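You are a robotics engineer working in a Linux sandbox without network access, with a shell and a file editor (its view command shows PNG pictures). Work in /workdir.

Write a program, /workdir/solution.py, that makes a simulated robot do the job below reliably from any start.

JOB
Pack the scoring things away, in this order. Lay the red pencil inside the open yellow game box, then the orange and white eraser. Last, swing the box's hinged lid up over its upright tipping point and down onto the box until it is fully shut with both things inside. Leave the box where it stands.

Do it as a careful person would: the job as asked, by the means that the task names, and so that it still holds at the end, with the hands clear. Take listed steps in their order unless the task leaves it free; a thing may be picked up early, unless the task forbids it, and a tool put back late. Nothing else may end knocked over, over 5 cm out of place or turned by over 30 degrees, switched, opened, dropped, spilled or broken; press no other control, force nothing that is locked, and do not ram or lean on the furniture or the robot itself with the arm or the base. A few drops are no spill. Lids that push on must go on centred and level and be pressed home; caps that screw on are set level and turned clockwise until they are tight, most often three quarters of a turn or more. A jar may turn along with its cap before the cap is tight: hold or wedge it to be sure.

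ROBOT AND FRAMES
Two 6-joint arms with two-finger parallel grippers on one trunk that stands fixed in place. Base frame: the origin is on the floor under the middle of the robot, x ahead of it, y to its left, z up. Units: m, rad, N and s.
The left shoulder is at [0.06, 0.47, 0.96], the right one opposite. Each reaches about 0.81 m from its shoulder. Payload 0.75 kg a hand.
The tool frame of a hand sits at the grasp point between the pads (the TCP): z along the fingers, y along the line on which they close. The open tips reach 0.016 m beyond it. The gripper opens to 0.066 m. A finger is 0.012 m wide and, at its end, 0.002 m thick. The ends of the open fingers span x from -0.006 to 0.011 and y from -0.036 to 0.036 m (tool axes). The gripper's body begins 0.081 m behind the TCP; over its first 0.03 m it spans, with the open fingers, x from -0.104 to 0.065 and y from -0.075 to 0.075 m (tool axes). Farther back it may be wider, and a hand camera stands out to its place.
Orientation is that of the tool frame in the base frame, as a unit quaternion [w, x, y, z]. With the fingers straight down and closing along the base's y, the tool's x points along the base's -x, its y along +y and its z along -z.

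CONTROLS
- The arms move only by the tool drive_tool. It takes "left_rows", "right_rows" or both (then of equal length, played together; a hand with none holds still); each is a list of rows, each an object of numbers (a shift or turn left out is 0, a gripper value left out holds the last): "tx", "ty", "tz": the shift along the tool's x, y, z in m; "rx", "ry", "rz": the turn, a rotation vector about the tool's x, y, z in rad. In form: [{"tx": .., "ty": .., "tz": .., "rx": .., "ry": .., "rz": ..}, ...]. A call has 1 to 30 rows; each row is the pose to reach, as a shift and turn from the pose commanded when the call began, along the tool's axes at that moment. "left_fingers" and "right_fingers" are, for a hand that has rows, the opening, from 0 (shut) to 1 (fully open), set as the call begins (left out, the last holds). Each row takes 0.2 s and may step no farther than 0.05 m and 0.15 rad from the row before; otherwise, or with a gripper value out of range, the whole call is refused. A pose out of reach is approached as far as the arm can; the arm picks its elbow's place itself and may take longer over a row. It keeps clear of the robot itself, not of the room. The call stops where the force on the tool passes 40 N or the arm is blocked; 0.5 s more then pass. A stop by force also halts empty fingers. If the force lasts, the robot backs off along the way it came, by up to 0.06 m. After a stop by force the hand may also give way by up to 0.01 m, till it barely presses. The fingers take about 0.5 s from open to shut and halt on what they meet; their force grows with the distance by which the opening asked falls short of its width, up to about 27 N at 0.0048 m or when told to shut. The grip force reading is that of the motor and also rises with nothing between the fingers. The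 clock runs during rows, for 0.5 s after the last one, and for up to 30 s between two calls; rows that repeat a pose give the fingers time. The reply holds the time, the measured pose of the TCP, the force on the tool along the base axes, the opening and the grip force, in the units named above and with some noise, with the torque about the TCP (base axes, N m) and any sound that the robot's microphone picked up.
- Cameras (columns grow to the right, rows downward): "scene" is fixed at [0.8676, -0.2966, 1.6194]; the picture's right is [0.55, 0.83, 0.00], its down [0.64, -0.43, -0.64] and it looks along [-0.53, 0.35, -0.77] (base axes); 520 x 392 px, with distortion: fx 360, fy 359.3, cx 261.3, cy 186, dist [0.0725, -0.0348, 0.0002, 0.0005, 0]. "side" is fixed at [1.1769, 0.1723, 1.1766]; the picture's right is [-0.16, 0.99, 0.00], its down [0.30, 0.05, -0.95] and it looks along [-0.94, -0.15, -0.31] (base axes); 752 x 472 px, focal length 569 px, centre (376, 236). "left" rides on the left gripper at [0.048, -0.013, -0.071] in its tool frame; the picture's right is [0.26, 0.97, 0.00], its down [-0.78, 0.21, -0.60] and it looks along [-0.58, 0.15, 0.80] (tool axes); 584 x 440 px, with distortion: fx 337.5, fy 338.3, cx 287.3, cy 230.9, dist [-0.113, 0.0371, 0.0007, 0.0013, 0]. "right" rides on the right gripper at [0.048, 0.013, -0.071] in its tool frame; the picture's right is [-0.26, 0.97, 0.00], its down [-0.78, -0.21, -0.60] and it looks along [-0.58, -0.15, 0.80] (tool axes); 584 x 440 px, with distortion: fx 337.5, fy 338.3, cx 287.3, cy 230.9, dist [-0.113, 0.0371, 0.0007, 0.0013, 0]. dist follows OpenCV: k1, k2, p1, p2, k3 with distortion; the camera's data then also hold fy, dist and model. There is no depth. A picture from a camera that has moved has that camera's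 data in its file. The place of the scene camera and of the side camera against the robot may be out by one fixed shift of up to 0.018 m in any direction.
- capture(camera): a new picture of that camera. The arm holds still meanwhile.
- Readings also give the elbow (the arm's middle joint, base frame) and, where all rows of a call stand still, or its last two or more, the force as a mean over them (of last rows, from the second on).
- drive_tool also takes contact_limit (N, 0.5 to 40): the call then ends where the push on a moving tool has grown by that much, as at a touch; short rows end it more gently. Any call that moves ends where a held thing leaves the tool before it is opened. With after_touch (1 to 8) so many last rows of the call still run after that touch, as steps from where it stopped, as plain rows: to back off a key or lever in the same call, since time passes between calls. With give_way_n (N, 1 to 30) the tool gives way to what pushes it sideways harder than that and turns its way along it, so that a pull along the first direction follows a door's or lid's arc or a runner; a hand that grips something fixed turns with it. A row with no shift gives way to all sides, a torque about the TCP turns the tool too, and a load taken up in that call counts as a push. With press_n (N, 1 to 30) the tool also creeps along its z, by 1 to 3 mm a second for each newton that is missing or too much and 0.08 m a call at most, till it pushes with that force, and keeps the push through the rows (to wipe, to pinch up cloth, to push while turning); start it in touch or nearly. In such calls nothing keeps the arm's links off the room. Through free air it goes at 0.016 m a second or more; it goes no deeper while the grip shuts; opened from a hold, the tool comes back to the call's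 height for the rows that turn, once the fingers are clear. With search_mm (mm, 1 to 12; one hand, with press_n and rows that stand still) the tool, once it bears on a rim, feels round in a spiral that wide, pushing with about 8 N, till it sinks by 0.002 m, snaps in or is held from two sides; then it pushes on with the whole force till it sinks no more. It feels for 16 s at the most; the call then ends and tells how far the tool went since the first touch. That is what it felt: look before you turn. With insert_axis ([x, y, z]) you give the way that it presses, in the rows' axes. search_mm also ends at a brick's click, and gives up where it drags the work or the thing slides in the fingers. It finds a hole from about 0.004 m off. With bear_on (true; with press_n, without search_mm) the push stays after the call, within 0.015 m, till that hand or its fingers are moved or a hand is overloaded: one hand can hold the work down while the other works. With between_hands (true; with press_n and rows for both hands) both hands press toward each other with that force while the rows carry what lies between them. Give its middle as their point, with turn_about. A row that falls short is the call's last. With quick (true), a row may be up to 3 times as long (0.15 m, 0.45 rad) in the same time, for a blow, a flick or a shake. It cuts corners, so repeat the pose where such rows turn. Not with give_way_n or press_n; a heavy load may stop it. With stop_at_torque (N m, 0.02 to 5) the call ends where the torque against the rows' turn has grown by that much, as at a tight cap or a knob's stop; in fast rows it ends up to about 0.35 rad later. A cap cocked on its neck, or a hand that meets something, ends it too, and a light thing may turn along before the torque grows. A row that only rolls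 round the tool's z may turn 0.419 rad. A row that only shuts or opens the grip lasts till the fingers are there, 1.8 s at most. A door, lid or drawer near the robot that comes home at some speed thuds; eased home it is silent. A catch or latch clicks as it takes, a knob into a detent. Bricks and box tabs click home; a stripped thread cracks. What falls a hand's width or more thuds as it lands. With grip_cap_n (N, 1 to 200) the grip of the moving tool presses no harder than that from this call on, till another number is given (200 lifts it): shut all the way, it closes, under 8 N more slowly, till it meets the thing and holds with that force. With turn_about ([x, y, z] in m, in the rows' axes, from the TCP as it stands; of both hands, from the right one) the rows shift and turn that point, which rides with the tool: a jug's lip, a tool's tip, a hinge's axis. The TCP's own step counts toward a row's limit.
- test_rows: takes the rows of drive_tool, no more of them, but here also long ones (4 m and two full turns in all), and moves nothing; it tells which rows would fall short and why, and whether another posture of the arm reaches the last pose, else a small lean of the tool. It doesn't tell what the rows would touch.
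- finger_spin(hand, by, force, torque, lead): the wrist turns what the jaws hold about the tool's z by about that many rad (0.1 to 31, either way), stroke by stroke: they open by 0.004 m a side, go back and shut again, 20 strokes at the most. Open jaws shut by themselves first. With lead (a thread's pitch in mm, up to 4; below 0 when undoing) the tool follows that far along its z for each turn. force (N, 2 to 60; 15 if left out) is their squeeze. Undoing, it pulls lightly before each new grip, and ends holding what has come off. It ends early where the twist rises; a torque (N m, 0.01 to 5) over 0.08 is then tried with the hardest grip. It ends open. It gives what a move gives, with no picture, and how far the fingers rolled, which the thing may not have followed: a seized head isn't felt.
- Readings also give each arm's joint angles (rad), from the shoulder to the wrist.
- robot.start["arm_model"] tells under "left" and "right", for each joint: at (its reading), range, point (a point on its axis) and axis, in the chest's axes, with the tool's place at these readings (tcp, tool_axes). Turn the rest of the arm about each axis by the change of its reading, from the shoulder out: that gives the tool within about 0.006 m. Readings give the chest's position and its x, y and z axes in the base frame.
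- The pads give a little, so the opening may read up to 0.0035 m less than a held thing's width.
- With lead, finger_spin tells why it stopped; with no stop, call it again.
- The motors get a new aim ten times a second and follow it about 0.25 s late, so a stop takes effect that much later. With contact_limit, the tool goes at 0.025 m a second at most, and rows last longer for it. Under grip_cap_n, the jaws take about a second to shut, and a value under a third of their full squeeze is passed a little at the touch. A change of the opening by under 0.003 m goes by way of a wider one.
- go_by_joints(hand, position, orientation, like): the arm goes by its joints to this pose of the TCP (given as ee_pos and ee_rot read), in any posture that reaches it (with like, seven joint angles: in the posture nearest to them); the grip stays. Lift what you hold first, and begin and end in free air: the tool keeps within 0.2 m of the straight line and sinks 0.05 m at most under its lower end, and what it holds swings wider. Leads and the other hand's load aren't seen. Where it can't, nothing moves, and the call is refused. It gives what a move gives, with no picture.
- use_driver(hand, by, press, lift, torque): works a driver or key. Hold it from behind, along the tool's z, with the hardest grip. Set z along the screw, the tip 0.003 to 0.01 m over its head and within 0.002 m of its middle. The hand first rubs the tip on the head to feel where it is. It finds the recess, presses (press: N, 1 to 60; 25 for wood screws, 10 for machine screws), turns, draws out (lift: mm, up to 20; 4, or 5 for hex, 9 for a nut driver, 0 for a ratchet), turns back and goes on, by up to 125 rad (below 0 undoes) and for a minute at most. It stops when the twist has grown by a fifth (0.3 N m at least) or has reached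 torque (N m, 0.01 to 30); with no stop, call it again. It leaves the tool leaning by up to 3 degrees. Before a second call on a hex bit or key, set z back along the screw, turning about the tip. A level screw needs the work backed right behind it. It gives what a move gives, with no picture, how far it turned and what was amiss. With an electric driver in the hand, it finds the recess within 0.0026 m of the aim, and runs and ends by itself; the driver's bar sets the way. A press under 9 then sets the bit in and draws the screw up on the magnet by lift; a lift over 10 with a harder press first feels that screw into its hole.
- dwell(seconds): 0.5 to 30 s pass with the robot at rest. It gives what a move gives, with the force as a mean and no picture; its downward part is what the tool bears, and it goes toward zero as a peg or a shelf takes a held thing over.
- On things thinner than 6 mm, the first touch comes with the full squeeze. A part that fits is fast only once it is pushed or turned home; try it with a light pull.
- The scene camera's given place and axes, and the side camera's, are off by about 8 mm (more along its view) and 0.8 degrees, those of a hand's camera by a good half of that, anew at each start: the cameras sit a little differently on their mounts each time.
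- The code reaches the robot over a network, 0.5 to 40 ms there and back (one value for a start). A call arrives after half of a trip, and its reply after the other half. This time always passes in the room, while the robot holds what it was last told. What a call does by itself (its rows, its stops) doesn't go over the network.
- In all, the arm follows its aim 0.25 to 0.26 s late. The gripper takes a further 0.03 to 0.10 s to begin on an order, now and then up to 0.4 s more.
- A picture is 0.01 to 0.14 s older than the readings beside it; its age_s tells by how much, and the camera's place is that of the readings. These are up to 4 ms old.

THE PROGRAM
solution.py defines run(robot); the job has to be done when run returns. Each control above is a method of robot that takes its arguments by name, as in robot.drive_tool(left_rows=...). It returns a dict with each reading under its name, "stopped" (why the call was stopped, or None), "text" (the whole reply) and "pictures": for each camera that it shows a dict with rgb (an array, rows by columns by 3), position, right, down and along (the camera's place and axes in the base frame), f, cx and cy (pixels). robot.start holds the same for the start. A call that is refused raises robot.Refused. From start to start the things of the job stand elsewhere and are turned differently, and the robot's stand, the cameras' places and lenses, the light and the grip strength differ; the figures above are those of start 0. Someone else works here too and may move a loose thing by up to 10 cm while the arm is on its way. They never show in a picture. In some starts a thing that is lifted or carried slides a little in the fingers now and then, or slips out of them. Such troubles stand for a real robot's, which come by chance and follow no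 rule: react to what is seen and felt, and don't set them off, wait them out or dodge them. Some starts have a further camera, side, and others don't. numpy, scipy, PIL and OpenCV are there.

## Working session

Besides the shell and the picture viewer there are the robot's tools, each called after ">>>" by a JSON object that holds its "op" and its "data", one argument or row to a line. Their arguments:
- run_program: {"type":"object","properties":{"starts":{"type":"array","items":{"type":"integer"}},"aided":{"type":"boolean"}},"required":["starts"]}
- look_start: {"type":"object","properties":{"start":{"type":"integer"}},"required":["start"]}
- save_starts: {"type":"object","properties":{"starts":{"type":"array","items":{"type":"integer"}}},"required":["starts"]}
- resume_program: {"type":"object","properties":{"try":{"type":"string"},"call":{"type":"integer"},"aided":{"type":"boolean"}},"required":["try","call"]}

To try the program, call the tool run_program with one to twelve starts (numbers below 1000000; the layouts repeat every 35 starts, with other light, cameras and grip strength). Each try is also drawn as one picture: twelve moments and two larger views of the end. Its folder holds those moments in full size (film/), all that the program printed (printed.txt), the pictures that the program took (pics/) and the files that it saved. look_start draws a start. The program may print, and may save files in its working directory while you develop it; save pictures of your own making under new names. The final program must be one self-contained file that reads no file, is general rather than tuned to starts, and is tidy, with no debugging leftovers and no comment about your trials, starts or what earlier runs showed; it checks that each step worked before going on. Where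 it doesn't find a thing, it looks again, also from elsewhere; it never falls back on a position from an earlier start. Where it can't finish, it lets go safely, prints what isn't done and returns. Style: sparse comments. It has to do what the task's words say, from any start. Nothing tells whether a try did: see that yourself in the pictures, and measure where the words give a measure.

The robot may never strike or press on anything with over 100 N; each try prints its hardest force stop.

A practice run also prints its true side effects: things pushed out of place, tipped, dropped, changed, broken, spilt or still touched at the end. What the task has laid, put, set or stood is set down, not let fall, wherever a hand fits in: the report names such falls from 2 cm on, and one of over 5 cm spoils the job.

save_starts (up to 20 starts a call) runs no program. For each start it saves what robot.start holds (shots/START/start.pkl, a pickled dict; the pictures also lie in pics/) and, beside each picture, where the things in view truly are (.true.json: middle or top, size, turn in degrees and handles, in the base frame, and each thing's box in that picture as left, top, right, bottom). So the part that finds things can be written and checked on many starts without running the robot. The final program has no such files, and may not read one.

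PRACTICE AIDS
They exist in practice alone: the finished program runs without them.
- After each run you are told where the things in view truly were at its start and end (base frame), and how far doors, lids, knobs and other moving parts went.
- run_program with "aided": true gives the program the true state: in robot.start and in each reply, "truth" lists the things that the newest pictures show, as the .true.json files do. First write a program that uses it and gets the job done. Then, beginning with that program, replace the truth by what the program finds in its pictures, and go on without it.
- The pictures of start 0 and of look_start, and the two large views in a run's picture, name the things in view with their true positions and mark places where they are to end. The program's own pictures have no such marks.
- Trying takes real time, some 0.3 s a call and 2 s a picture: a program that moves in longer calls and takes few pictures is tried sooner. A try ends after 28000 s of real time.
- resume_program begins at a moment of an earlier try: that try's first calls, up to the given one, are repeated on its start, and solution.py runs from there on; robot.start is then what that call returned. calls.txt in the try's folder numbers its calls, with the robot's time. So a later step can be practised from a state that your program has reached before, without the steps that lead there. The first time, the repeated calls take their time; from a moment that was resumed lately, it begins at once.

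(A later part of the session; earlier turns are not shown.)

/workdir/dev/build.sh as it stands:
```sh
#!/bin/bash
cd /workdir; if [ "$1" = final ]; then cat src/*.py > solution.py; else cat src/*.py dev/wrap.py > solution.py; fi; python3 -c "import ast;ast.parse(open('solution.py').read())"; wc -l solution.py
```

```bash
cd /workdir && cat src/n_job.py
```

```text
class Job:
    def __init__(self, robot):
        self.robot, self.readings = robot, dict(robot.start)
        self.world = World({side: Chain(robot.start, side) for side in SIDES})
        self.arms = {side: Arm(robot, self.readings, self.world, side) for side in SIDES}
        self.views = {name: self.masked(name, pic) for name, pic in robot.start["pictures"].items()}
        self.cells = level_grid(np.array([0.5, 0, TABLE + 0.005]), (0.27, 0.54), 0.045).reshape(-1, 3)
        self.last_seen, self.mirages = {}, []

    def masked(self, name, pic):
        view = View(name, pic, self.arms[name].read_joints() if name in SIDES else None)
        for side, arm in self.arms.items():
            (T, elbow, wrist), opening = arm.chain.links(arm.read_joints()), arm.get("opening")
            if side == name:
                view.cover_fingers(inv(T) @ view.given, finger_balls(opening))
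            else:
                hand = np.r_[finger_balls(opening), body_balls(side, opening)]
                limbs, thick = limb_balls(arm.chain, elbow, wrist)
                view.cover_balls(np.r_[apply(T, hand[:, :3]), limbs], np.r_[hand[:, 3] + 0.005, thick])
        return view

    def picture(self, name):
        self.views[name] = self.masked(name, self.robot.capture(camera=name)["pictures"][name])
        return self.views[name]

    def fixed_pictures(self):
        return [self.picture(name) for name in self.views if name not in SIDES]

    def use(self, side):
        for other, arm in self.arms.items():
            if other != side:
                arm.park()
        return self.arms.get(side)

    def box_marks(self):
        return apply(self.world.box, box_outline(self.world.lid, 3)[0] + 0.006 * UP)

    def look(self, targets, weights, reach, side=None):
        """Takes a hand's picture that shows the targets, and some of the box to tie it to."""
        marks = self.box_marks()
        targets, weights = np.r_[targets, marks], np.r_[weights / np.sum(weights), np.full(len(marks), 0.4 / len(marks))]
        options = {s: arm.plan.vantage(self.views[s], arm.joints(), arm.get("opening"), targets, weights, reach)
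                   for s, arm in self.arms.items() if side in (s, None)}
        side = max(options, key=lambda s: options[s][1] + 0.3 * SIDES[s] * np.average(targets[:, 1], weights=weights))
        if options[side][0] is None:
            raise Setback("there is no place to look from")
        self.use(side).go(options[side][0])
        view = self.picture(side)
        self.world.observe(view)
        return view

    def look_at(self, kind, thing, side=None):
        ends = apply(thing, [[x * kind.size[0] / 2, 0, 0.008] for x in np.linspace(-1.2, 1.2, 7)])
        a = np.linspace(0, 2 * np.pi, 10, endpoint=False)
        around = thing[:3, 3] + np.c_[0.13 * np.cos(a), 0.13 * np.sin(a), 0 * a + 0.04]
        return self.look(np.r_[ends, around], np.r_[np.full(7, 1.0), np.full(10, 0.2)], (0.22, 0.36), side)

    def find_box(self):
        for arm in self.arms.values():
            arm.follow(arm.home[None], 0.04)
        if not self.world.find_box(self.fixed_pictures()):
            raise Setback("the box is not in sight")

    def believed(self, kind, view):
        """The picture's sightings, less trusted out of reach and where a closer look showed nothing."""
        found = []
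        for s in sightings(self.world, view, kind):
            doubt = 0.25 * sum(k == kind and gap(T, s.pose)[0] < 0.04 for k, T in self.mirages)
            far = min(np.linalg.norm(arm.chain.shoulder[:2] - s.pose[:2, 3]) for arm in self.arms.values())
            found.append(s._replace(score=s.score - doubt - ramp(far, 0.68, 0.85)))
        return sorted((s for s in found if s.score > 0.25), key=lambda s: -s.score)

    def locate(self, kind):
        """Finds the thing and confirms it from close by; None if it is nowhere in sight."""
        unseen = np.exp(-4 * np.abs(inside_by(self.cells, self.world.box) + 0.08))
        leads, visited, asked = [], [], False
        if kind in self.last_seen:
            leads.append(Sighting(self.last_seen[kind], 2, 1))
        for _ in range(10):
            if not leads and not asked:
                self.use(None)
                asked, views = True, self.fixed_pictures()
                for view in views:
                    self.world.observe(view)
                    unseen *= 1 - 0.9 * sight(self.world, view, self.cells, view.T) ** 0.25
                found = [s for view in views for s in self.believed(kind, view)]
                leads = [s._replace(score=sum(o.score for o in found if gap(s.pose, o.pose)[0] < 0.06)) for s in found]
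            if leads:
                visited.append(max(leads, key=lambda s: s.score).pose)
                view = self.look_at(kind, visited[-1])
            else:
                view = self.look(self.cells, unseen ** 2, (0.28, 0.45))
            unseen *= 1 - 0.9 * sight(self.world, view, self.cells, view.T) ** 0.5
            found = self.believed(kind, view)
            if found and found[0].score > 0.5 and found[0].seen > 0.6 and gap(found[0].pose, view.T)[0] < 0.45:
                self.last_seen[kind] = found[0].pose
                return found[0].pose
            leads = [s for s in leads + found if sum(gap(s.pose, T)[0] < 0.05 for T in visited) < 1 + (s.score > 0.45 and s.score < 1)]
        return None

    def in_tray(self, kind, thing):
        ends = apply(thing, [[x * (kind.size[0] / 2 - 0.008), 0, 0] for x in (-1, 1)])
        return inside_by(ends, self.world.box).min() > 0.002

    def choose(self, kind, thing):
        """Lid angle, side and grasp for the next move: into the tray if that can be, or else just out of the way."""
        lids = {self.world.lid: 0, PROPPED if self.world.lid > 2.2 else WIDE_OPEN: 1.8}
        best = np.inf, None, None, None
        for direct in (True, False):
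            for lid, extra in lids.items():
                for side, arm in self.arms.items():
                    if extra + 1 < best[0]:
                        grasps = [arm.plan.transfer(kind, thing, arm.joints(), lid)] if direct else arm.plan.grasps(kind, thing, lid)
                        if grasps and grasps[0].cost + extra < best[0]:
                            best = grasps[0].cost + extra, lid, side, grasps[0]
            if best[0] < np.inf:
                return best[1:]
        raise Setback(f"no hand can get at the {kind.name}")

    def pick(self, arm, kind, thing, grasp):
        """Pinches the thing after a last look from just above it. Returns its pose in the hand."""
        arm.fingers(grasp.opening, 1)
        arm.go(grasp.path[-1])
        view = self.picture(arm.side)
        self.world.observe(view)
        near = sightings(self.world, view, kind, thing[:3, 3], (0.17, 0.17))
        if not near:
            self.mirages.append((kind, thing))
            raise Setback(f"the {kind.name} is not under the hand")
        self.last_seen[kind] = near[0].pose
        D = inv(thing) @ near[0].pose
        along, across, turn = D[0, 3], D[1, 3], wrap(2 * np.arctan2(D[1, 0], D[0, 0])) / 2
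        if abs(along) > 0.035 or abs(across) > 0.022 or abs(turn) > 0.4:
            raise Setback(f"the {kind.name} has moved")
        line = thing @ flat(along if kind.orange else 0, across, turn, 0) @ inv(thing) @ arm.chain.fk(grasp.path)
        path, cost = arm.plan.rate_lines(line[None], grasp.opening, margin=0.002)
        if cost[0] == np.inf:
            raise Setback(f"there is no room to grip the {kind.name}")
        arm.follow(path[0, -1:])
        arm.follow(path[0, :0:-1], 0.008)
        self.settle(arm, thing[2, 3])
        arm.fingers(0, 4)
        if not kind.held[0] < arm.get("opening") < kind.held[1]:
            raise Setback(f"the fingers missed the {kind.name}")
        arm.follow(path[0, 1:], 0.008)
        return grasp.grip

    def settle(self, arm, floor):
        height = arm.touch_down(floor)
        if abs(height - floor) < 0.007:
            self.world.correct(self.world.tip_slope(arm.side, arm.joints())[2:], np.array([floor - height]), 0.002)
        return height - floor

    def lay(self, arm, kind, thing, grip):
        """Carries the held thing to the tray, or to a spot on the way, and sets it down. Returns whether it is the tray."""
        load, place = thing_balls(kind, grip), arm.plan.place(kind, grip, arm.joints())
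        route = arm.route(place.path[-1], load) if place.cost < np.inf else Route(np.inf, None)
        final = route.cost < (np.inf if self.world.lid > 2.2 else 2.5)
        if not final:
            place = arm.plan.aside(kind, grip, thing[:3, 3], arm.joints())
            if place.cost == np.inf:
                raise Setback(f"there is nowhere to lay the {kind.name}")
            route = arm.route(place.path[-1], load)
        arm.take(route.path, load)
        if arm.get("opening") < kind.held[0]:
            raise Setback(f"the {kind.name} slipped out")
        self.last_seen[kind] = place.spot
        low = arm.chain.fk(place.path[0])
        arm.line(shifted(low, 0.013 * UP), 0.01)
        if arm.get("opening") < kind.held[0]:
            raise Setback(f"the {kind.name} slipped out")
        self.release(arm, place.spot[2, 3])
        return final

    def release(self, arm, floor):
        arm.touch_down(floor)
        lift = abs(arm.tool()[2, 1]) * RELEASE / 2
        arm.send([shifted(arm.aim, lift * UP)] * 3, arm.get("opening") + RELEASE + 0.002)
        self.rise(arm)

    def rise(self, arm):
        """Lifts the fingers clear of the table, straight up or back along themselves."""
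        T, height = arm.tool(), TABLE + HOVER + 0.01 - arm.tip_height()
        if height > 0.005:
            ends = [shifted(T, height * way) for way in (UP, T[:3, 2] / min(T[2, 2], -0.5))]
            spare = arm.plan.room(arm.chain.ik(np.array(ends))[0], arm.get("opening")).spare
            arm.line(ends[int(spare[1] > spare[0] + 0.003 and spare[0] < 0.01)])

    def recover(self):
        """Sets down what a hand holds and draws the fingers up."""
        for arm in self.arms.values():
            if arm.get("grasp_force") > 8 and arm.get("opening") > 0.002:
                self.release(arm, ground(self.world, arm.tool()[:3, 3]))
            self.rise(arm)

    def pack(self, kind):
        laid = kind in self.world.laid
        self.world.laid.pop(kind, None)
        for attempt in range(12):
            try:
                thing = self.locate(kind)
                if thing is None:
                    self.swing(PROPPED if self.world.lid > 2.2 else WIDE_OPEN)
                    continue
                if self.in_tray(kind, thing) and (laid or attempt > 8):
                    self.world.laid[kind] = thing
                    return
                lid, side, grasp = self.choose(kind, thing)
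                laid = False
                if lid != self.world.lid:
                    self.swing(lid)
                    continue
                arm = self.use(side)
                laid = self.lay(arm, kind, thing, self.pick(arm, kind, thing, grasp))
            except Setback as trouble:
                print(f"{kind.name}: {trouble}")
                self.recover()
        raise Setback(f"the {kind.name} is not in the box")

    def best_swing(self, end):
        plans = {side: arm.plan.swing(min(self.world.lid, WIDE_OPEN), end) for side, arm in self.arms.items()}
        side = min(plans, key=lambda s: plans[s].cost)
        return side, plans[side]

    def swing(self, end):
        """Leads the lid to an angle (0: down to the rim) with the open fingers astride its side edge."""
        side, plan = self.best_swing(end)
        if plan.cost < np.inf:
            hand = apply(self.world.box @ fork(plan.edge, plan.flip, *plan.steps[[0, -1]].T)[0], [[0, 0, 0], [0, 0, -0.1], [0, 0, -0.2]])
            under = np.c_[hand.reshape(-1, 3)[:, :2], np.full(6, TABLE + 0.05)]
            targets = np.r_[under, self.box_marks()]
            self.look(targets, np.r_[np.full(6, 4), np.ones(len(targets) - 6)], (0.35, 0.5), side)
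            side, plan = self.best_swing(end)
        if plan.cost == np.inf:
            raise Setback("no hand can lead the lid")
        arm, steps = self.use(side), plan.steps

        def at(step, **options):
            T, opening = fork(plan.edge, plan.flip, *np.transpose(step), **options)
            return arm.chain.ik(self.world.box @ T)[0], np.max(opening)

        arm.fingers(at(steps[0])[1] + 0.012, 1)
        arm.go(at(steps[0], out=np.array(1.0))[0])
        self.world.observe(self.picture(side))
        steps[0, 0] = self.world.lid
        arm.follow(at(steps[0], out=np.ones(1))[0])
        arm.follow(at(steps[0], out=np.linspace(1, 0, 6))[0], 0.01)
        carry = 1 if not end else -1 if end == PROPPED else 0
        for i in range(0, len(steps) - 1, 3):
            s = np.linspace(i, min(i + 3, len(steps) - 1), 10)
            piece = np.stack([np.interp(s, range(len(steps)), c) for c in steps.T], 1)
            path, opening = at(piece, carry=carry * ramp(s, len(steps) - 3, len(steps) - 1))
            arm.follow(path, 0.016, opening)
            self.world.set_box([3], piece[-1, 0], 0.05)
        if end:
            arm.follow(at(steps[-1:])[0], 0.006, at(steps[-1])[1] + 0.008)
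            arm.follow(at(steps[-1], out=np.linspace(0, 1, 6))[0], 0.01)
        else:
            bite = np.r_[np.linspace(BITE, 0, 5), 0, 0]
            last = np.c_[lowest_angle(*steps[-1, 1:], bite), np.tile(steps[-1, 1:], (7, 1))]
            arm.follow(at(last, bite=bite, carry=1, out=np.r_[np.zeros(5), 0.3, 0.6])[0], 0.004)
        self.world.set_box([3], end if end > 1.3 else 0, 0.05)
        self.find_lid()

    def find_lid(self):
        self.world.loosen(0.003, 0.015)
        self.world.find_lid(self.fixed_pictures())

    def shut(self):
        for _ in range(5):
            try:
                if self.world.lid > 0.25:
                    ends = (0, PROPPED, 0.25, 0.35, 0.5) if self.world.lid > 2.2 else (0, 0.25, 0.35, 0.5)
                    self.swing(next((end for end in ends if self.best_swing(end)[1].cost < np.inf), 0))
                elif self.press():
                    return
            except Setback as trouble:
                print(f"lid: {trouble}")
                self.recover()
                self.find_lid()
        raise Setback("the lid is not shut")

    def press(self):
        """Presses the lid home. Returns whether it then looks shut."""
        spots = {side: arm.plan.press(arm.joints()) for side, arm in self.arms.items()}
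        side = min(spots, key=lambda s: spots[s].cost)
        if spots[side].cost == np.inf:
            raise Setback("no hand reaches the lid")
        arm, path = self.use(side), spots[side].path
        arm.go(path[-1])
        arm.fingers(0, 1)
        arm.follow(path[::-1], 0.008)
        height = arm.touch_down(TABLE + HINGE_Z, 2) - TABLE - HINGE_Z
        arm.follow(path, 0.015)
        arm.fingers(MAX_GAP, 1)
        self.world.loosen(lid=0.03)
        self.look(self.box_marks(), np.ones(len(self.box_marks())), (0.3, 0.42), side)
        return height < 0.008 and self.world.lid < 0.03


def run(robot):
    job = Job(robot)
    steps = [("finding the box", job.find_box), ("the pencil", lambda: job.pack(PENCIL)),
             ("the eraser", lambda: job.pack(ERASER)), ("the lid", job.shut)]
    try:
        while steps:
            steps[0][1]()
            steps.pop(0)
    except (Setback, robot.Refused) as trouble:
        print(f"Not done: {', '.join(name for name, _ in steps)} ({trouble}).")
    try:
        job.recover()
        job.use(None)
    except (Setback, robot.Refused) as trouble:
        print(f"The hands are not parked ({trouble}).")
```

```bash
cd /workdir && ls -la runs runs/008_start0 runs/008_start23 | head -80; df -h . | tail -1; dev/build.sh
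```

```text
runs:
total 48
drwxr-xr-x 12 agent agent 4096 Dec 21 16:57 .
drwxr-xr-x  9 agent agent 4096 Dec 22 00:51 ..
drwxr-xr-x  2 agent agent 4096 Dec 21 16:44 003_start0
drwxr-xr-x  2 agent agent 4096 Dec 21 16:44 004_start0
drwxr-xr-x  4 agent agent 4096 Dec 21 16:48 007_start0
drwxr-xr-x  4 agent agent 4096 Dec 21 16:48 007_start12
drwxr-xr-x  4 agent agent 4096 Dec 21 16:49 007_start14
drwxr-xr-x  4 agent agent 4096 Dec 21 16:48 007_start16
drwxr-xr-x  4 agent agent 4096 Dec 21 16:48 007_start23
drwxr-xr-x  4 agent agent 4096 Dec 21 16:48 007_start26
drwxr-xr-x  4 agent agent 4096 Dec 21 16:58 008_start0
drwxr-xr-x  4 agent agent 4096 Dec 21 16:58 008_start23

runs/008_start0:
total 2320
drwxr-xr-x  4 agent agent   4096 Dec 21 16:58 .
drwxr-xr-x 12 agent agent   4096 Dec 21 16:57 ..
drwxr-xr-x  2 agent agent   4096 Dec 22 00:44 .link
-rw-r--r--  1 agent agent 271477 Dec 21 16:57 c000.png
-rw-r--r--  1 agent agent 290909 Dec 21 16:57 c001.png
-rw-r--r--  1 agent agent 278130 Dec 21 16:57 c002.png
-rw-r--r--  1 agent agent 281018 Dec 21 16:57 c003.png
-rw-r--r--  1 agent agent 257979 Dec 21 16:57 c004.png
-rw-r--r--  1 agent agent 256844 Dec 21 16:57 c005.png
-rw-r--r--  1 agent agent 413030 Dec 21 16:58 c006.png
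-rw-r--r--  1 agent agent 265477 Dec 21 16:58 c007.png
drwxr-xr-x  2 agent agent   4096 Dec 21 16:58 pics
-rw-r--r--  1 agent agent   5573 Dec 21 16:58 printed.txt
-rw-r--r--  1 agent agent  21292 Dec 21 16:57 solution.py

runs/008_start23:
total 8964
drwxr-xr-x  4 agent agent    4096 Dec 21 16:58 .
drwxr-xr-x 12 agent agent    4096 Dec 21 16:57 ..
-rw-r--r--  1 agent agent  291448 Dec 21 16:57 c000.png
-rw-r--r--  1 agent agent  273156 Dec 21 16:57 c001.png
-rw-r--r--  1 agent agent  257784 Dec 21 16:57 c002.png
-rw-r--r--  1 agent agent  248016 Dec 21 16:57 c003.png
-rw-r--r--  1 agent agent  248484 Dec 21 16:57 c004.png
-rw-r--r--  1 agent agent  284795 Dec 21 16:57 c005.png
-rw-r--r--  1 agent agent  444695 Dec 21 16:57 c006.png
-rw-r--r--  1 agent agent  264390 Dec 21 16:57 c007.png
-rw-r--r--  1 agent agent  275478 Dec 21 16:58 c008.png
-rw-r--r--  1 agent agent  265435 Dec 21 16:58 c009.png
-rw-r--r--  1 agent agent  263931 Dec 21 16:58 c010.png
-rw-r--r--  1 agent agent  265843 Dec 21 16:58 c011.png
-rw-r--r--  1 agent agent  257766 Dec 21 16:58 c012.png
-rw-r--r--  1 agent agent  260075 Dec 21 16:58 c013.png
-rw-r--r--  1 agent agent  452484 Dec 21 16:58 c014.png
-rw-r--r--  1 agent agent  262469 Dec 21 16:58 c015.png
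-rw-r--r--  1 agent agent    1668 Jan  1  1970 calls.txt
drwxr-xr-x  2 agent agent    4096 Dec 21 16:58 film
-rw-r--r--  1 agent agent 1175818 Jan  1  1970 film.png
-rw-r--r--  1 agent agent 3294395 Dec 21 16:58 log.pkl
drwxr-xr-x  2 agent agent    4096 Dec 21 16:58 pics
-rw-r--r--  1 agent agent   11140 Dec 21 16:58 printed.txt
-rw-r--r--  1 agent agent   21292 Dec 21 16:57 solution.py
/dev/vda        252G  2.2G   79G   3% /
1414 solution.py
```

>>> {"op": "run_program", "data": {
  "starts": [12]
}}

```text
start 12: the program ran to its end; ended at 219 s after 119 calls; force stops 0; side effects: none; picture: runs/010_start12/film.png
truly, at the start (base frame, m): pencil middle [0.49, -0.222, 0.744], turned 48.0 degrees; game box top [0.405, 0.051, 0.743], turned -123.0 degrees; eraser middle [0.443, 0.269, 0.746], turned -141.0 degrees; game box lid middle [0.629, -0.092, 0.85], turned to 150.0 degrees (shut 0.0, open 150.0); game box middle [0.405, 0.051, 0.758], turned -123.0 degrees
truly, at the end (base frame, m): game box top [0.406, 0.059, 0.743], turned -124.0 degrees; game box lid middle [0.401, 0.062, 0.777], turned to -0.0 degrees (shut 0.0, open 150.0); blue-backed golden carp card middle [0.354, -0.552, 0.746]; blue-backed green carp card middle [0.357, -0.548, 0.745]; blue-backed grey heron card middle [0.357, -0.544, 0.744]; blue-backed green snail card middle [0.355, -0.542, 0.742]; blue-backed blue whale card middle [0.352, -0.543, 0.741]; yellow-backed silver whale card middle [0.353, -0.447, 0.746]; yellow-backed golden moth card middle [0.35, -0.447, 0.744]; yellow-backed starfish card middle [0.356, -0.453, 0.742]; yellow-backed night moth card middle [0.349, -0.447, 0.743]; yellow-backed turtle card middle [0.345, -0.451, 0.741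]; yellow-backed purple crab card middle [0.343, -0.449, 0.74]
truly, parts that move: game box lid turns from 0 (shut) to 150 (open) degrees: 150 at the start, -0 to 150 on the way, -0 at the end; dial turns from 0 (shut) to 355 (open) degrees: 0 at the start, 0 to 0 on the way, 0 at the end
.414, 0.0, 1.052, -0.311], arr] -> route(c0.69 n40) 
#75 t122 touch_down [0.7440] -> 0.7442 
#77 t125 lay [left, eraser, (0.449 0.273 0.740 40), (0.002 0.000 0.016 180)] -> True 
#77 t125 route [[-0.667, 0.382, 1.294, -0.513, 1.505, -0.383]] -> route(c0.37 n29) 
#79 t128 observe [left] -> fit(108 0.85 n200)  box 0.525 -0.024 147.8 lid 149.6 c011
#79 t128 believed [eraser, left] -> [(0.376 0.088 0.744 148) s0.44 v0.84] 
#79 t128 route [[0.3, -0.34, 1.585, 0.0, 1.6, 0.0]] -> route(c0.63 n76) 
#82 t132 observe [scene] -> fit(166 0.78 n350)  box 0.525 -0.025 147.7 lid 149.6 c013
#82 t132 observe [side] -> fit(201 0.81 n398)  box 0.525 -0.025 147.6 lid 149.6 c013
#82 t132 believed [eraser, scene] -> [(0.369 0.096 0.744 154) s0.57 v1.00] 
#82 t132 believed [eraser, side] -> [(0.376 0.091 0.744 -28) s0.73 v1.00] 
#82 t132 route [[-0.157, 0.139, 1.986, -1.083, 1.217, -0.555]] -> route(c0.43 n51) 
#84 t138 observe [left] -> fit(119 0.83 n228)  box 0.527 -0.024 147.4 lid 149.6 c014
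#84 t138 believed [eraser, left] -> [(0.377 0.090 0.744 148) s0.82 v1.00] 
#84 t138 locate [eraser] -> (0.377 0.090 0.744 148) 
#84 t138 best_swing [0] -> [right, swing(c0.93 e1 f-1 [[2.61, 0.49, 0.0, 0.2], [0.09, 0.49, 0.49, 0.24]])] 
#84 t138 best_swing [0] -> [right, swing(c0.93 e1 f-1 [[2.61, 0.49, 0.0, 0.2], [0.09, 0.49, 0.49, 0.24]])] 
#84 t138 route [[0.3, -0.34, 1.585, 0.0, 1.6, 0.0]] -> route(c0.42 n51) 
#85 t144 route [[-0.126, 0.053, 1.471, 0.934, 1.604, 1.112]] -> route(c0.30 n35) 
#87 t148 observe [right] -> fit(176 0.87 n312)  box 0.526 -0.023 147.3 lid 149.7 c015
#87 t148 best_swing [0] -> [right, swing(c0.94 e1 f-1 [[2.61, 0.49, 0.0, 0.2], [0.09, 0.49, 0.49, 0.24]])] 
#88 t150 route [[0.191, 0.56, 1.648, 1.548, 0.694, 2.236]] -> route(c0.40 n48) 
#90 t155 observe [right] -> fit(135 0.80 n269)  box 0.526 -0.024 147.3 lid 149.7 c016
   #98 g/swing/follow/send heard: click
#100 t182 find_lid [[scene, side]] -> True  box 0.525 -0.020 146.1 lid 0.1 c018
#100 t182 swing [0] -> None 
#100 t182 route [[-0.3, -0.34, 1.585, 0.0, 1.6, 0.0]] -> route(c1.11 n114) 
#101 t190 route [[-0.943, 0.405, 1.725, 0.0, 1.012, -0.419]] -> route(c0.79 n93) 
#114 t208 touch_down [0.7770, 2] -> 0.7779 
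#116 t212 route [[-0.938, 0.237, 1.503, 0.14, 1.48, 0.59]] -> route(c0.22 n23) 
#118 t214 observe [left] -> fit(87 0.73 n203)  box 0.524 -0.019 146.2 lid -0.6 c019
#118 t214 press [] -> True 
#118 t214 route [[0.3, -0.34, 1.585, 0.0, 1.6, 0.0]] -> route(c0.70 n86) 
END t 218.5 calls 119 pics 20 cpu 26
```

View /workdir/runs/010_start12/film.png

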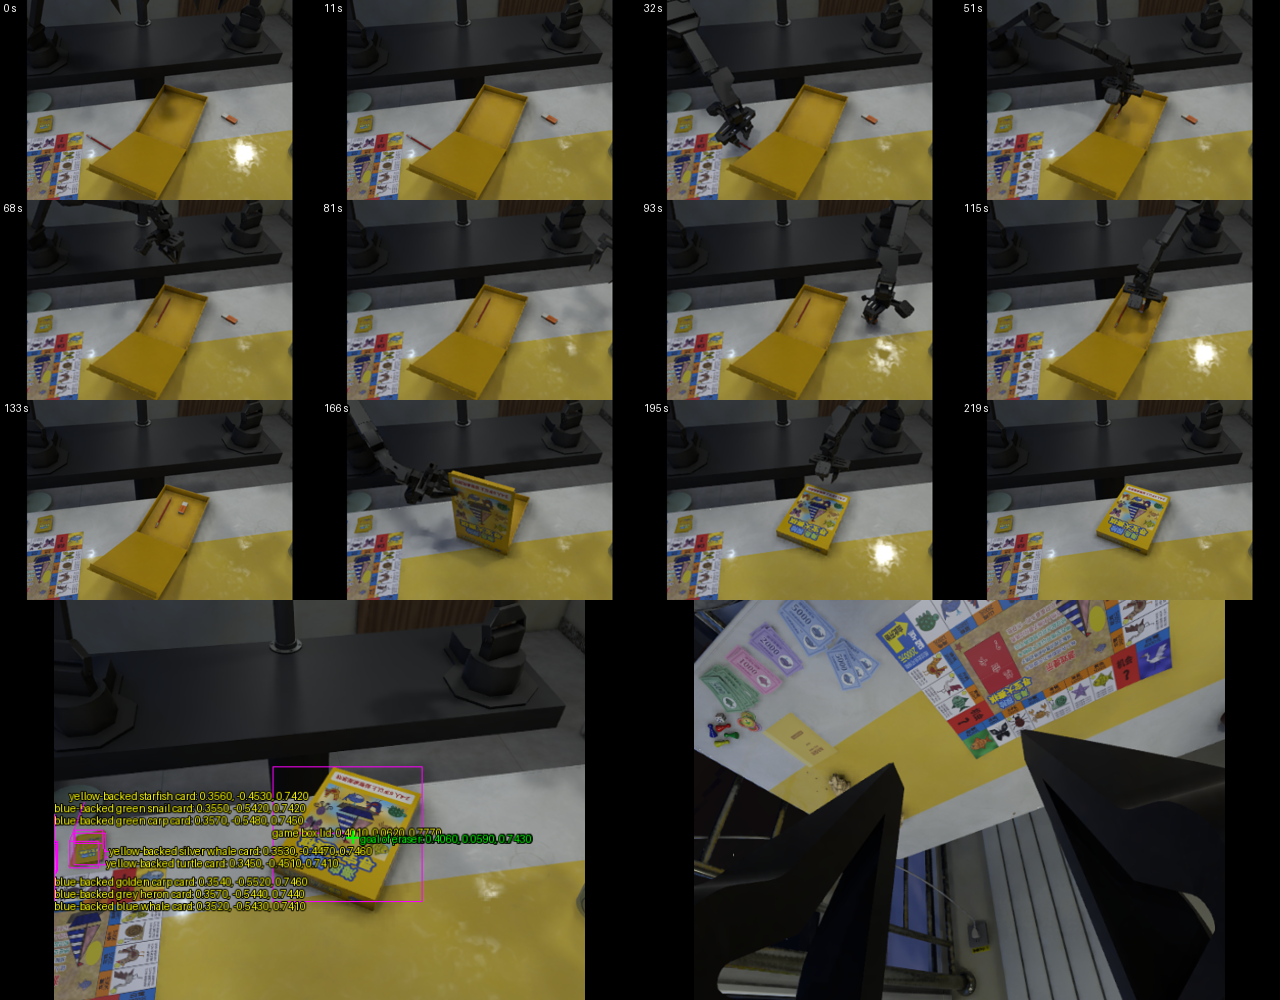

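```bash
cd /workdir; cat runs/010_start12/printed.txt | cut -c1-220; ls runs/010_start12 runs/010_start12/film
```

```text
#4 t7 find_box [[scene, side]] -> True  box 0.529 -0.036 148.2 lid 149.5 c001
#6 t7 observe [scene] -> fit(176 0.80 n350)  box 0.529 -0.036 148.2 lid 149.5 c003
#6 t7 observe [side] -> fit(209 0.82 n399)  box 0.529 -0.036 148.2 lid 149.5 c003
#6 t7 believed [pencil, scene] -> [(0.506 -0.227 0.740 50) s0.56 v0.60] 
#6 t7 believed [pencil, side] -> [(0.506 -0.230 0.740 50) s0.33 v0.46, (0.624 -0.435 0.740 88) s0.31 v0.37] 
#6 t7 route [[0.439, 0.179, 1.59, -0.149, 1.295, -1.321]] -> route(c0.49 n59) 
#8 t18 observe [right] -> fit(146 0.85 n270)  box 0.523 -0.029 148.0 lid 149.7 c004
#8 t18 believed [pencil, right] -> [(0.488 -0.233 0.740 48) s0.79 v1.00] 
#8 t18 locate [pencil] -> (0.488 -0.233 0.740 48) 
#8 t18 choose [pencil, (0.488 -0.233 0.740 48)] -> [2.6122, right, grasp(c1.67 pitch -0 open 0.036)] 
#9 t20 route [[0.505, 0.687, 1.462, -0.0, 0.993, 2.809]] -> route(c0.70 n67) 
#12 t28 observe [right] -> None  box 0.523 -0.029 148.0 lid 149.7 c005
#12 t28 sightings [right, pencil, [0.488, -0.232, 0.74], [0.1700, 0.1700]] -> [(0.503 -0.215 0.740 48) s0.57 v0.67] 
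#22 t39 touch_down [0.7400] -> 0.7434 
#22 t39 settle [right, 0.7400] -> 0.0034 
#24 t43 pick [right, pencil, (0.488 -0.233 0.740 48), grasp(c1.67 pitch -0 open 0.036)] -> (0.002 0.000 0.016 -180) 
#24 t43 place [pencil, (0.002 0.000 0.016 -180), [0.506, 0.683, 1.46, 0.005, 0.996, 2.811]] -> place(c1.12 (0.381 0.009 0.744 -32)) 
#24 t43 route [[0.976, 0.993, 0.798, -0.0, 1.35, 1.534], arr] -> route(c1.21 n94) 
#36 t62 touch_down [0.7440] -> 0.7462 
#38 t66 lay [right, pencil, (0.488 -0.233 0.740 48), (0.002 0.000 0.016 -180)] -> True 
#38 t66 route [[1.067, 0.659, 0.908, 0.081, 1.259, 2.142]] -> route(c0.31 n23) 
#40 t68 observe [right] -> fit(82 0.83 n156)  box 0.524 -0.027 148.0 lid 149.7 c006
#40 t68 believed [pencil, right] -> [(0.374 0.009 0.744 148) s0.73 v0.79] 
#40 t68 locate [pencil] -> (0.374 0.009 0.744 148) 
#40 t68 route [[-0.3, -0.34, 1.585, 0.0, 1.6, 0.0]] -> route(c0.91 n112) 
#43 t73 observe [scene] -> fit(176 0.80 n350)  box 0.524 -0.027 148.0 lid 149.6 c008
#43 t73 observe [side] -> fit(210 0.83 n399)  box 0.524 -0.027 148.0 lid 149.6 c008
#43 t73 believed [eraser, scene] -> [(0.451 0.276 0.740 42) s0.93 v1.00] 
#43 t73 believed [eraser, side] -> [(0.452 0.272 0.740 42) s0.84 v1.00] 
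#43 t73 route [[0.032, 0.139, 1.757, -0.669, 1.14, -2.009]] -> route(c0.38 n45) 
#45 t81 observe [left] -> fit(103 0.83 n195)  box 0.525 -0.027 147.9 lid 149.6 c009
#45 t81 believed [eraser, left] -> [(0.449 0.273 0.740 40) s0.86 v1.00] 
#45 t81 locate [eraser] -> (0.449 0.273 0.740 40) 
#45 t81 choose [eraser, (0.449 0.273 0.740 40)] -> [2.6113, left, grasp(c0.75 pitch -0 open 0.050)] 
#46 t83 route [[-0.464, 0.552, 1.721, 0.0, 0.868, -1.162]] -> route(c0.61 n55) 
#48 t88 observe [left] -> None  box 0.525 -0.027 147.9 lid 149.6 c010
#48 t88 sightings [left, eraser, [0.449, 0.273, 0.74], [0.1700, 0.1700]] -> [(0.457 0.278 0.740 -142) s0.85 v1.00] 
#59 t100 touch_down [0.7400] -> 0.7421 
#59 t100 settle [left, 0.7400] -> 0.0021 
#61 t103 pick [left, eraser, (0.449 0.273 0.740 40), grasp(c0.75 pitch -0 open 0.050)] -> (0.002 0.000 0.016 180) 
#61 t103 place [eraser, (0.002 0.000 0.016 180), [-0.446, 0.565, 1.693, -0.004, 0.885, -1.108]] -> place(c0.44 (0.376 0.093 0.744 -32)) 
#61 t103 route [[-0.872, 0.675, 1.414, 0.0, 1.052, -0.311], arr] -> route(c0.69 n40) 
#75 t122 touch_down [0.7440] -> 0.7442 
#77 t125 lay [left, eraser, (0.449 0.273 0.740 40), (0.002 0.000 0.016 180)] -> True 
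#77 t125 route [[-0.667, 0.382, 1.294, -0.513, 1.505, -0.383]] -> route(c0.37 n29) 
#79 t128 observe [left] -> fit(108 0.85 n200)  box 0.525 -0.024 147.8 lid 149.6 c011
#79 t128 believed [eraser, left] -> [(0.376 0.088 0.744 148) s0.44 v0.84] 
#79 t128 route [[0.3, -0.34, 1.585, 0.0, 1.6, 0.0]] -> route(c0.63 n76) 
#82 t132 observe [scene] -> fit(166 0.78 n350)  box 0.525 -0.025 147.7 lid 149.6 c013
#82 t132 observe [side] -> fit(201 0.81 n398)  box 0.525 -0.025 147.6 lid 149.6 c013
#82 t132 believed [eraser, scene] -> [(0.369 0.096 0.744 154) s0.57 v1.00] 
#82 t132 believed [eraser, side] -> [(0.376 0.091 0.744 -28) s0.73 v1.00] 
#82 t132 route [[-0.157, 0.139, 1.986, -1.083, 1.217, -0.555]] -> route(c0.43 n51) 
#84 t138 observe [left] -> fit(119 0.83 n228)  box 0.527 -0.024 147.4 lid 149.6 c014
#84 t138 believed [eraser, left] -> [(0.377 0.090 0.744 148) s0.82 v1.00] 
#84 t138 locate [eraser] -> (0.377 0.090 0.744 148) 
#84 t138 best_swing [0] -> [right, swing(c0.93 e1 f-1 [[2.61, 0.49, 0.0, 0.2], [0.09, 0.49, 0.49, 0.24]])] 
#84 t138 best_swing [0] -> [right, swing(c0.93 e1 f-1 [[2.61, 0.49, 0.0, 0.2], [0.09, 0.49, 0.49, 0.24]])] 
#84 t138 route [[0.3, -0.34, 1.585, 0.0, 1.6, 0.0]] -> route(c0.42 n51) 
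#85 t144 route [[-0.126, 0.053, 1.471, 0.934, 1.604, 1.112]] -> route(c0.30 n35) 
#87 t148 observe [right] -> fit(176 0.87 n312)  box 0.526 -0.023 147.3 lid 149.7 c015
#87 t148 best_swing [0] -> [right, swing(c0.94 e1 f-1 [[2.61, 0.49, 0.0, 0.2], [0.09, 0.49, 0.49, 0.24]])] 
#88 t150 route [[0.191, 0.56, 1.648, 1.548, 0.694, 2.236]] -> route(c0.40 n48) 
#90 t155 observe [right] -> fit(135 0.80 n269)  box 0.526 -0.024 147.3 lid 149.7 c016
   #98 g/swing/follow/send heard: click
#100 t182 find_lid [[scene, side]] -> True  box 0.525 -0.020 146.1 lid 0.1 c018
#100 t182 swing [0] -> None 
#100 t182 route [[-0.3, -0.34, 1.585, 0.0, 1.6, 0.0]] -> route(c1.11 n114) 
#101 t190 route [[-0.943, 0.405, 1.725, 0.0, 1.012, -0.419]] -> route(c0.79 n93) 
#114 t208 touch_down [0.7770, 2] -> 0.7779 
#116 t212 route [[-0.938, 0.237, 1.503, 0.14, 1.48, 0.59]] -> route(c0.22 n23) 
#118 t214 observe [left] -> fit(87 0.73 n203)  box 0.524 -0.019 146.2 lid -0.6 c019
#118 t214 press [] -> True 
#118 t214 route [[0.3, -0.34, 1.585, 0.0, 1.6, 0.0]] -> route(c0.70 n86) 
END t 218.5 calls 119 pics 20 cpu 26
runs/010_start12:
c000.png
c001.png
c002.png
c003.png
c004.png
c005.png
c006.png
c007.png
c008.png
c009.png
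c010.png
c011.png
c012.png
c013.png
c014.png
c015.png
c016.png
c017.png
c018.png
c019.png
calls.txt
film
film.png
log.pkl
pics
printed.txt
solution.py

runs/010_start12/film:
00_0s.png
01_11s.png
02_32s.png
03_51s.png
04_68s.png
05_81s.png
06_93s.png
07_115s.png
08_133s.png
09_166s.png
10_195s.png
11_219s.png
```

```bash
cd /workdir && ls -la --time-style=full-iso runs/010_start12 | awk '{print $7,$9}' | cut -c1-8,19-; cp -r src old/src3
```

```text
 
01:54:56 .
01:48:12 ..
01:48:24 c000.png
01:48:25 c001.png
01:48:35 c002.png
01:48:36 c003.png
01:48:48 c004.png
01:49:04 c005.png
01:50:07 c006.png
01:50:14 c007.png
01:50:14 c008.png
01:50:23 c009.png
01:50:33 c010.png
01:51:48 c011.png
01:51:56 c012.png
01:51:56 c013.png
01:52:07 c014.png
01:52:25 c015.png
01:52:35 c016.png
01:53:28 c017.png
01:53:30 c018.png
01:54:20 c019.png
00:00:00 calls.txt
01:54:56 film
00:00:00 film.png
01:54:26 log.pkl
01:54:20 pics
01:54:26 printed.txt
01:48:12 solution.py
```

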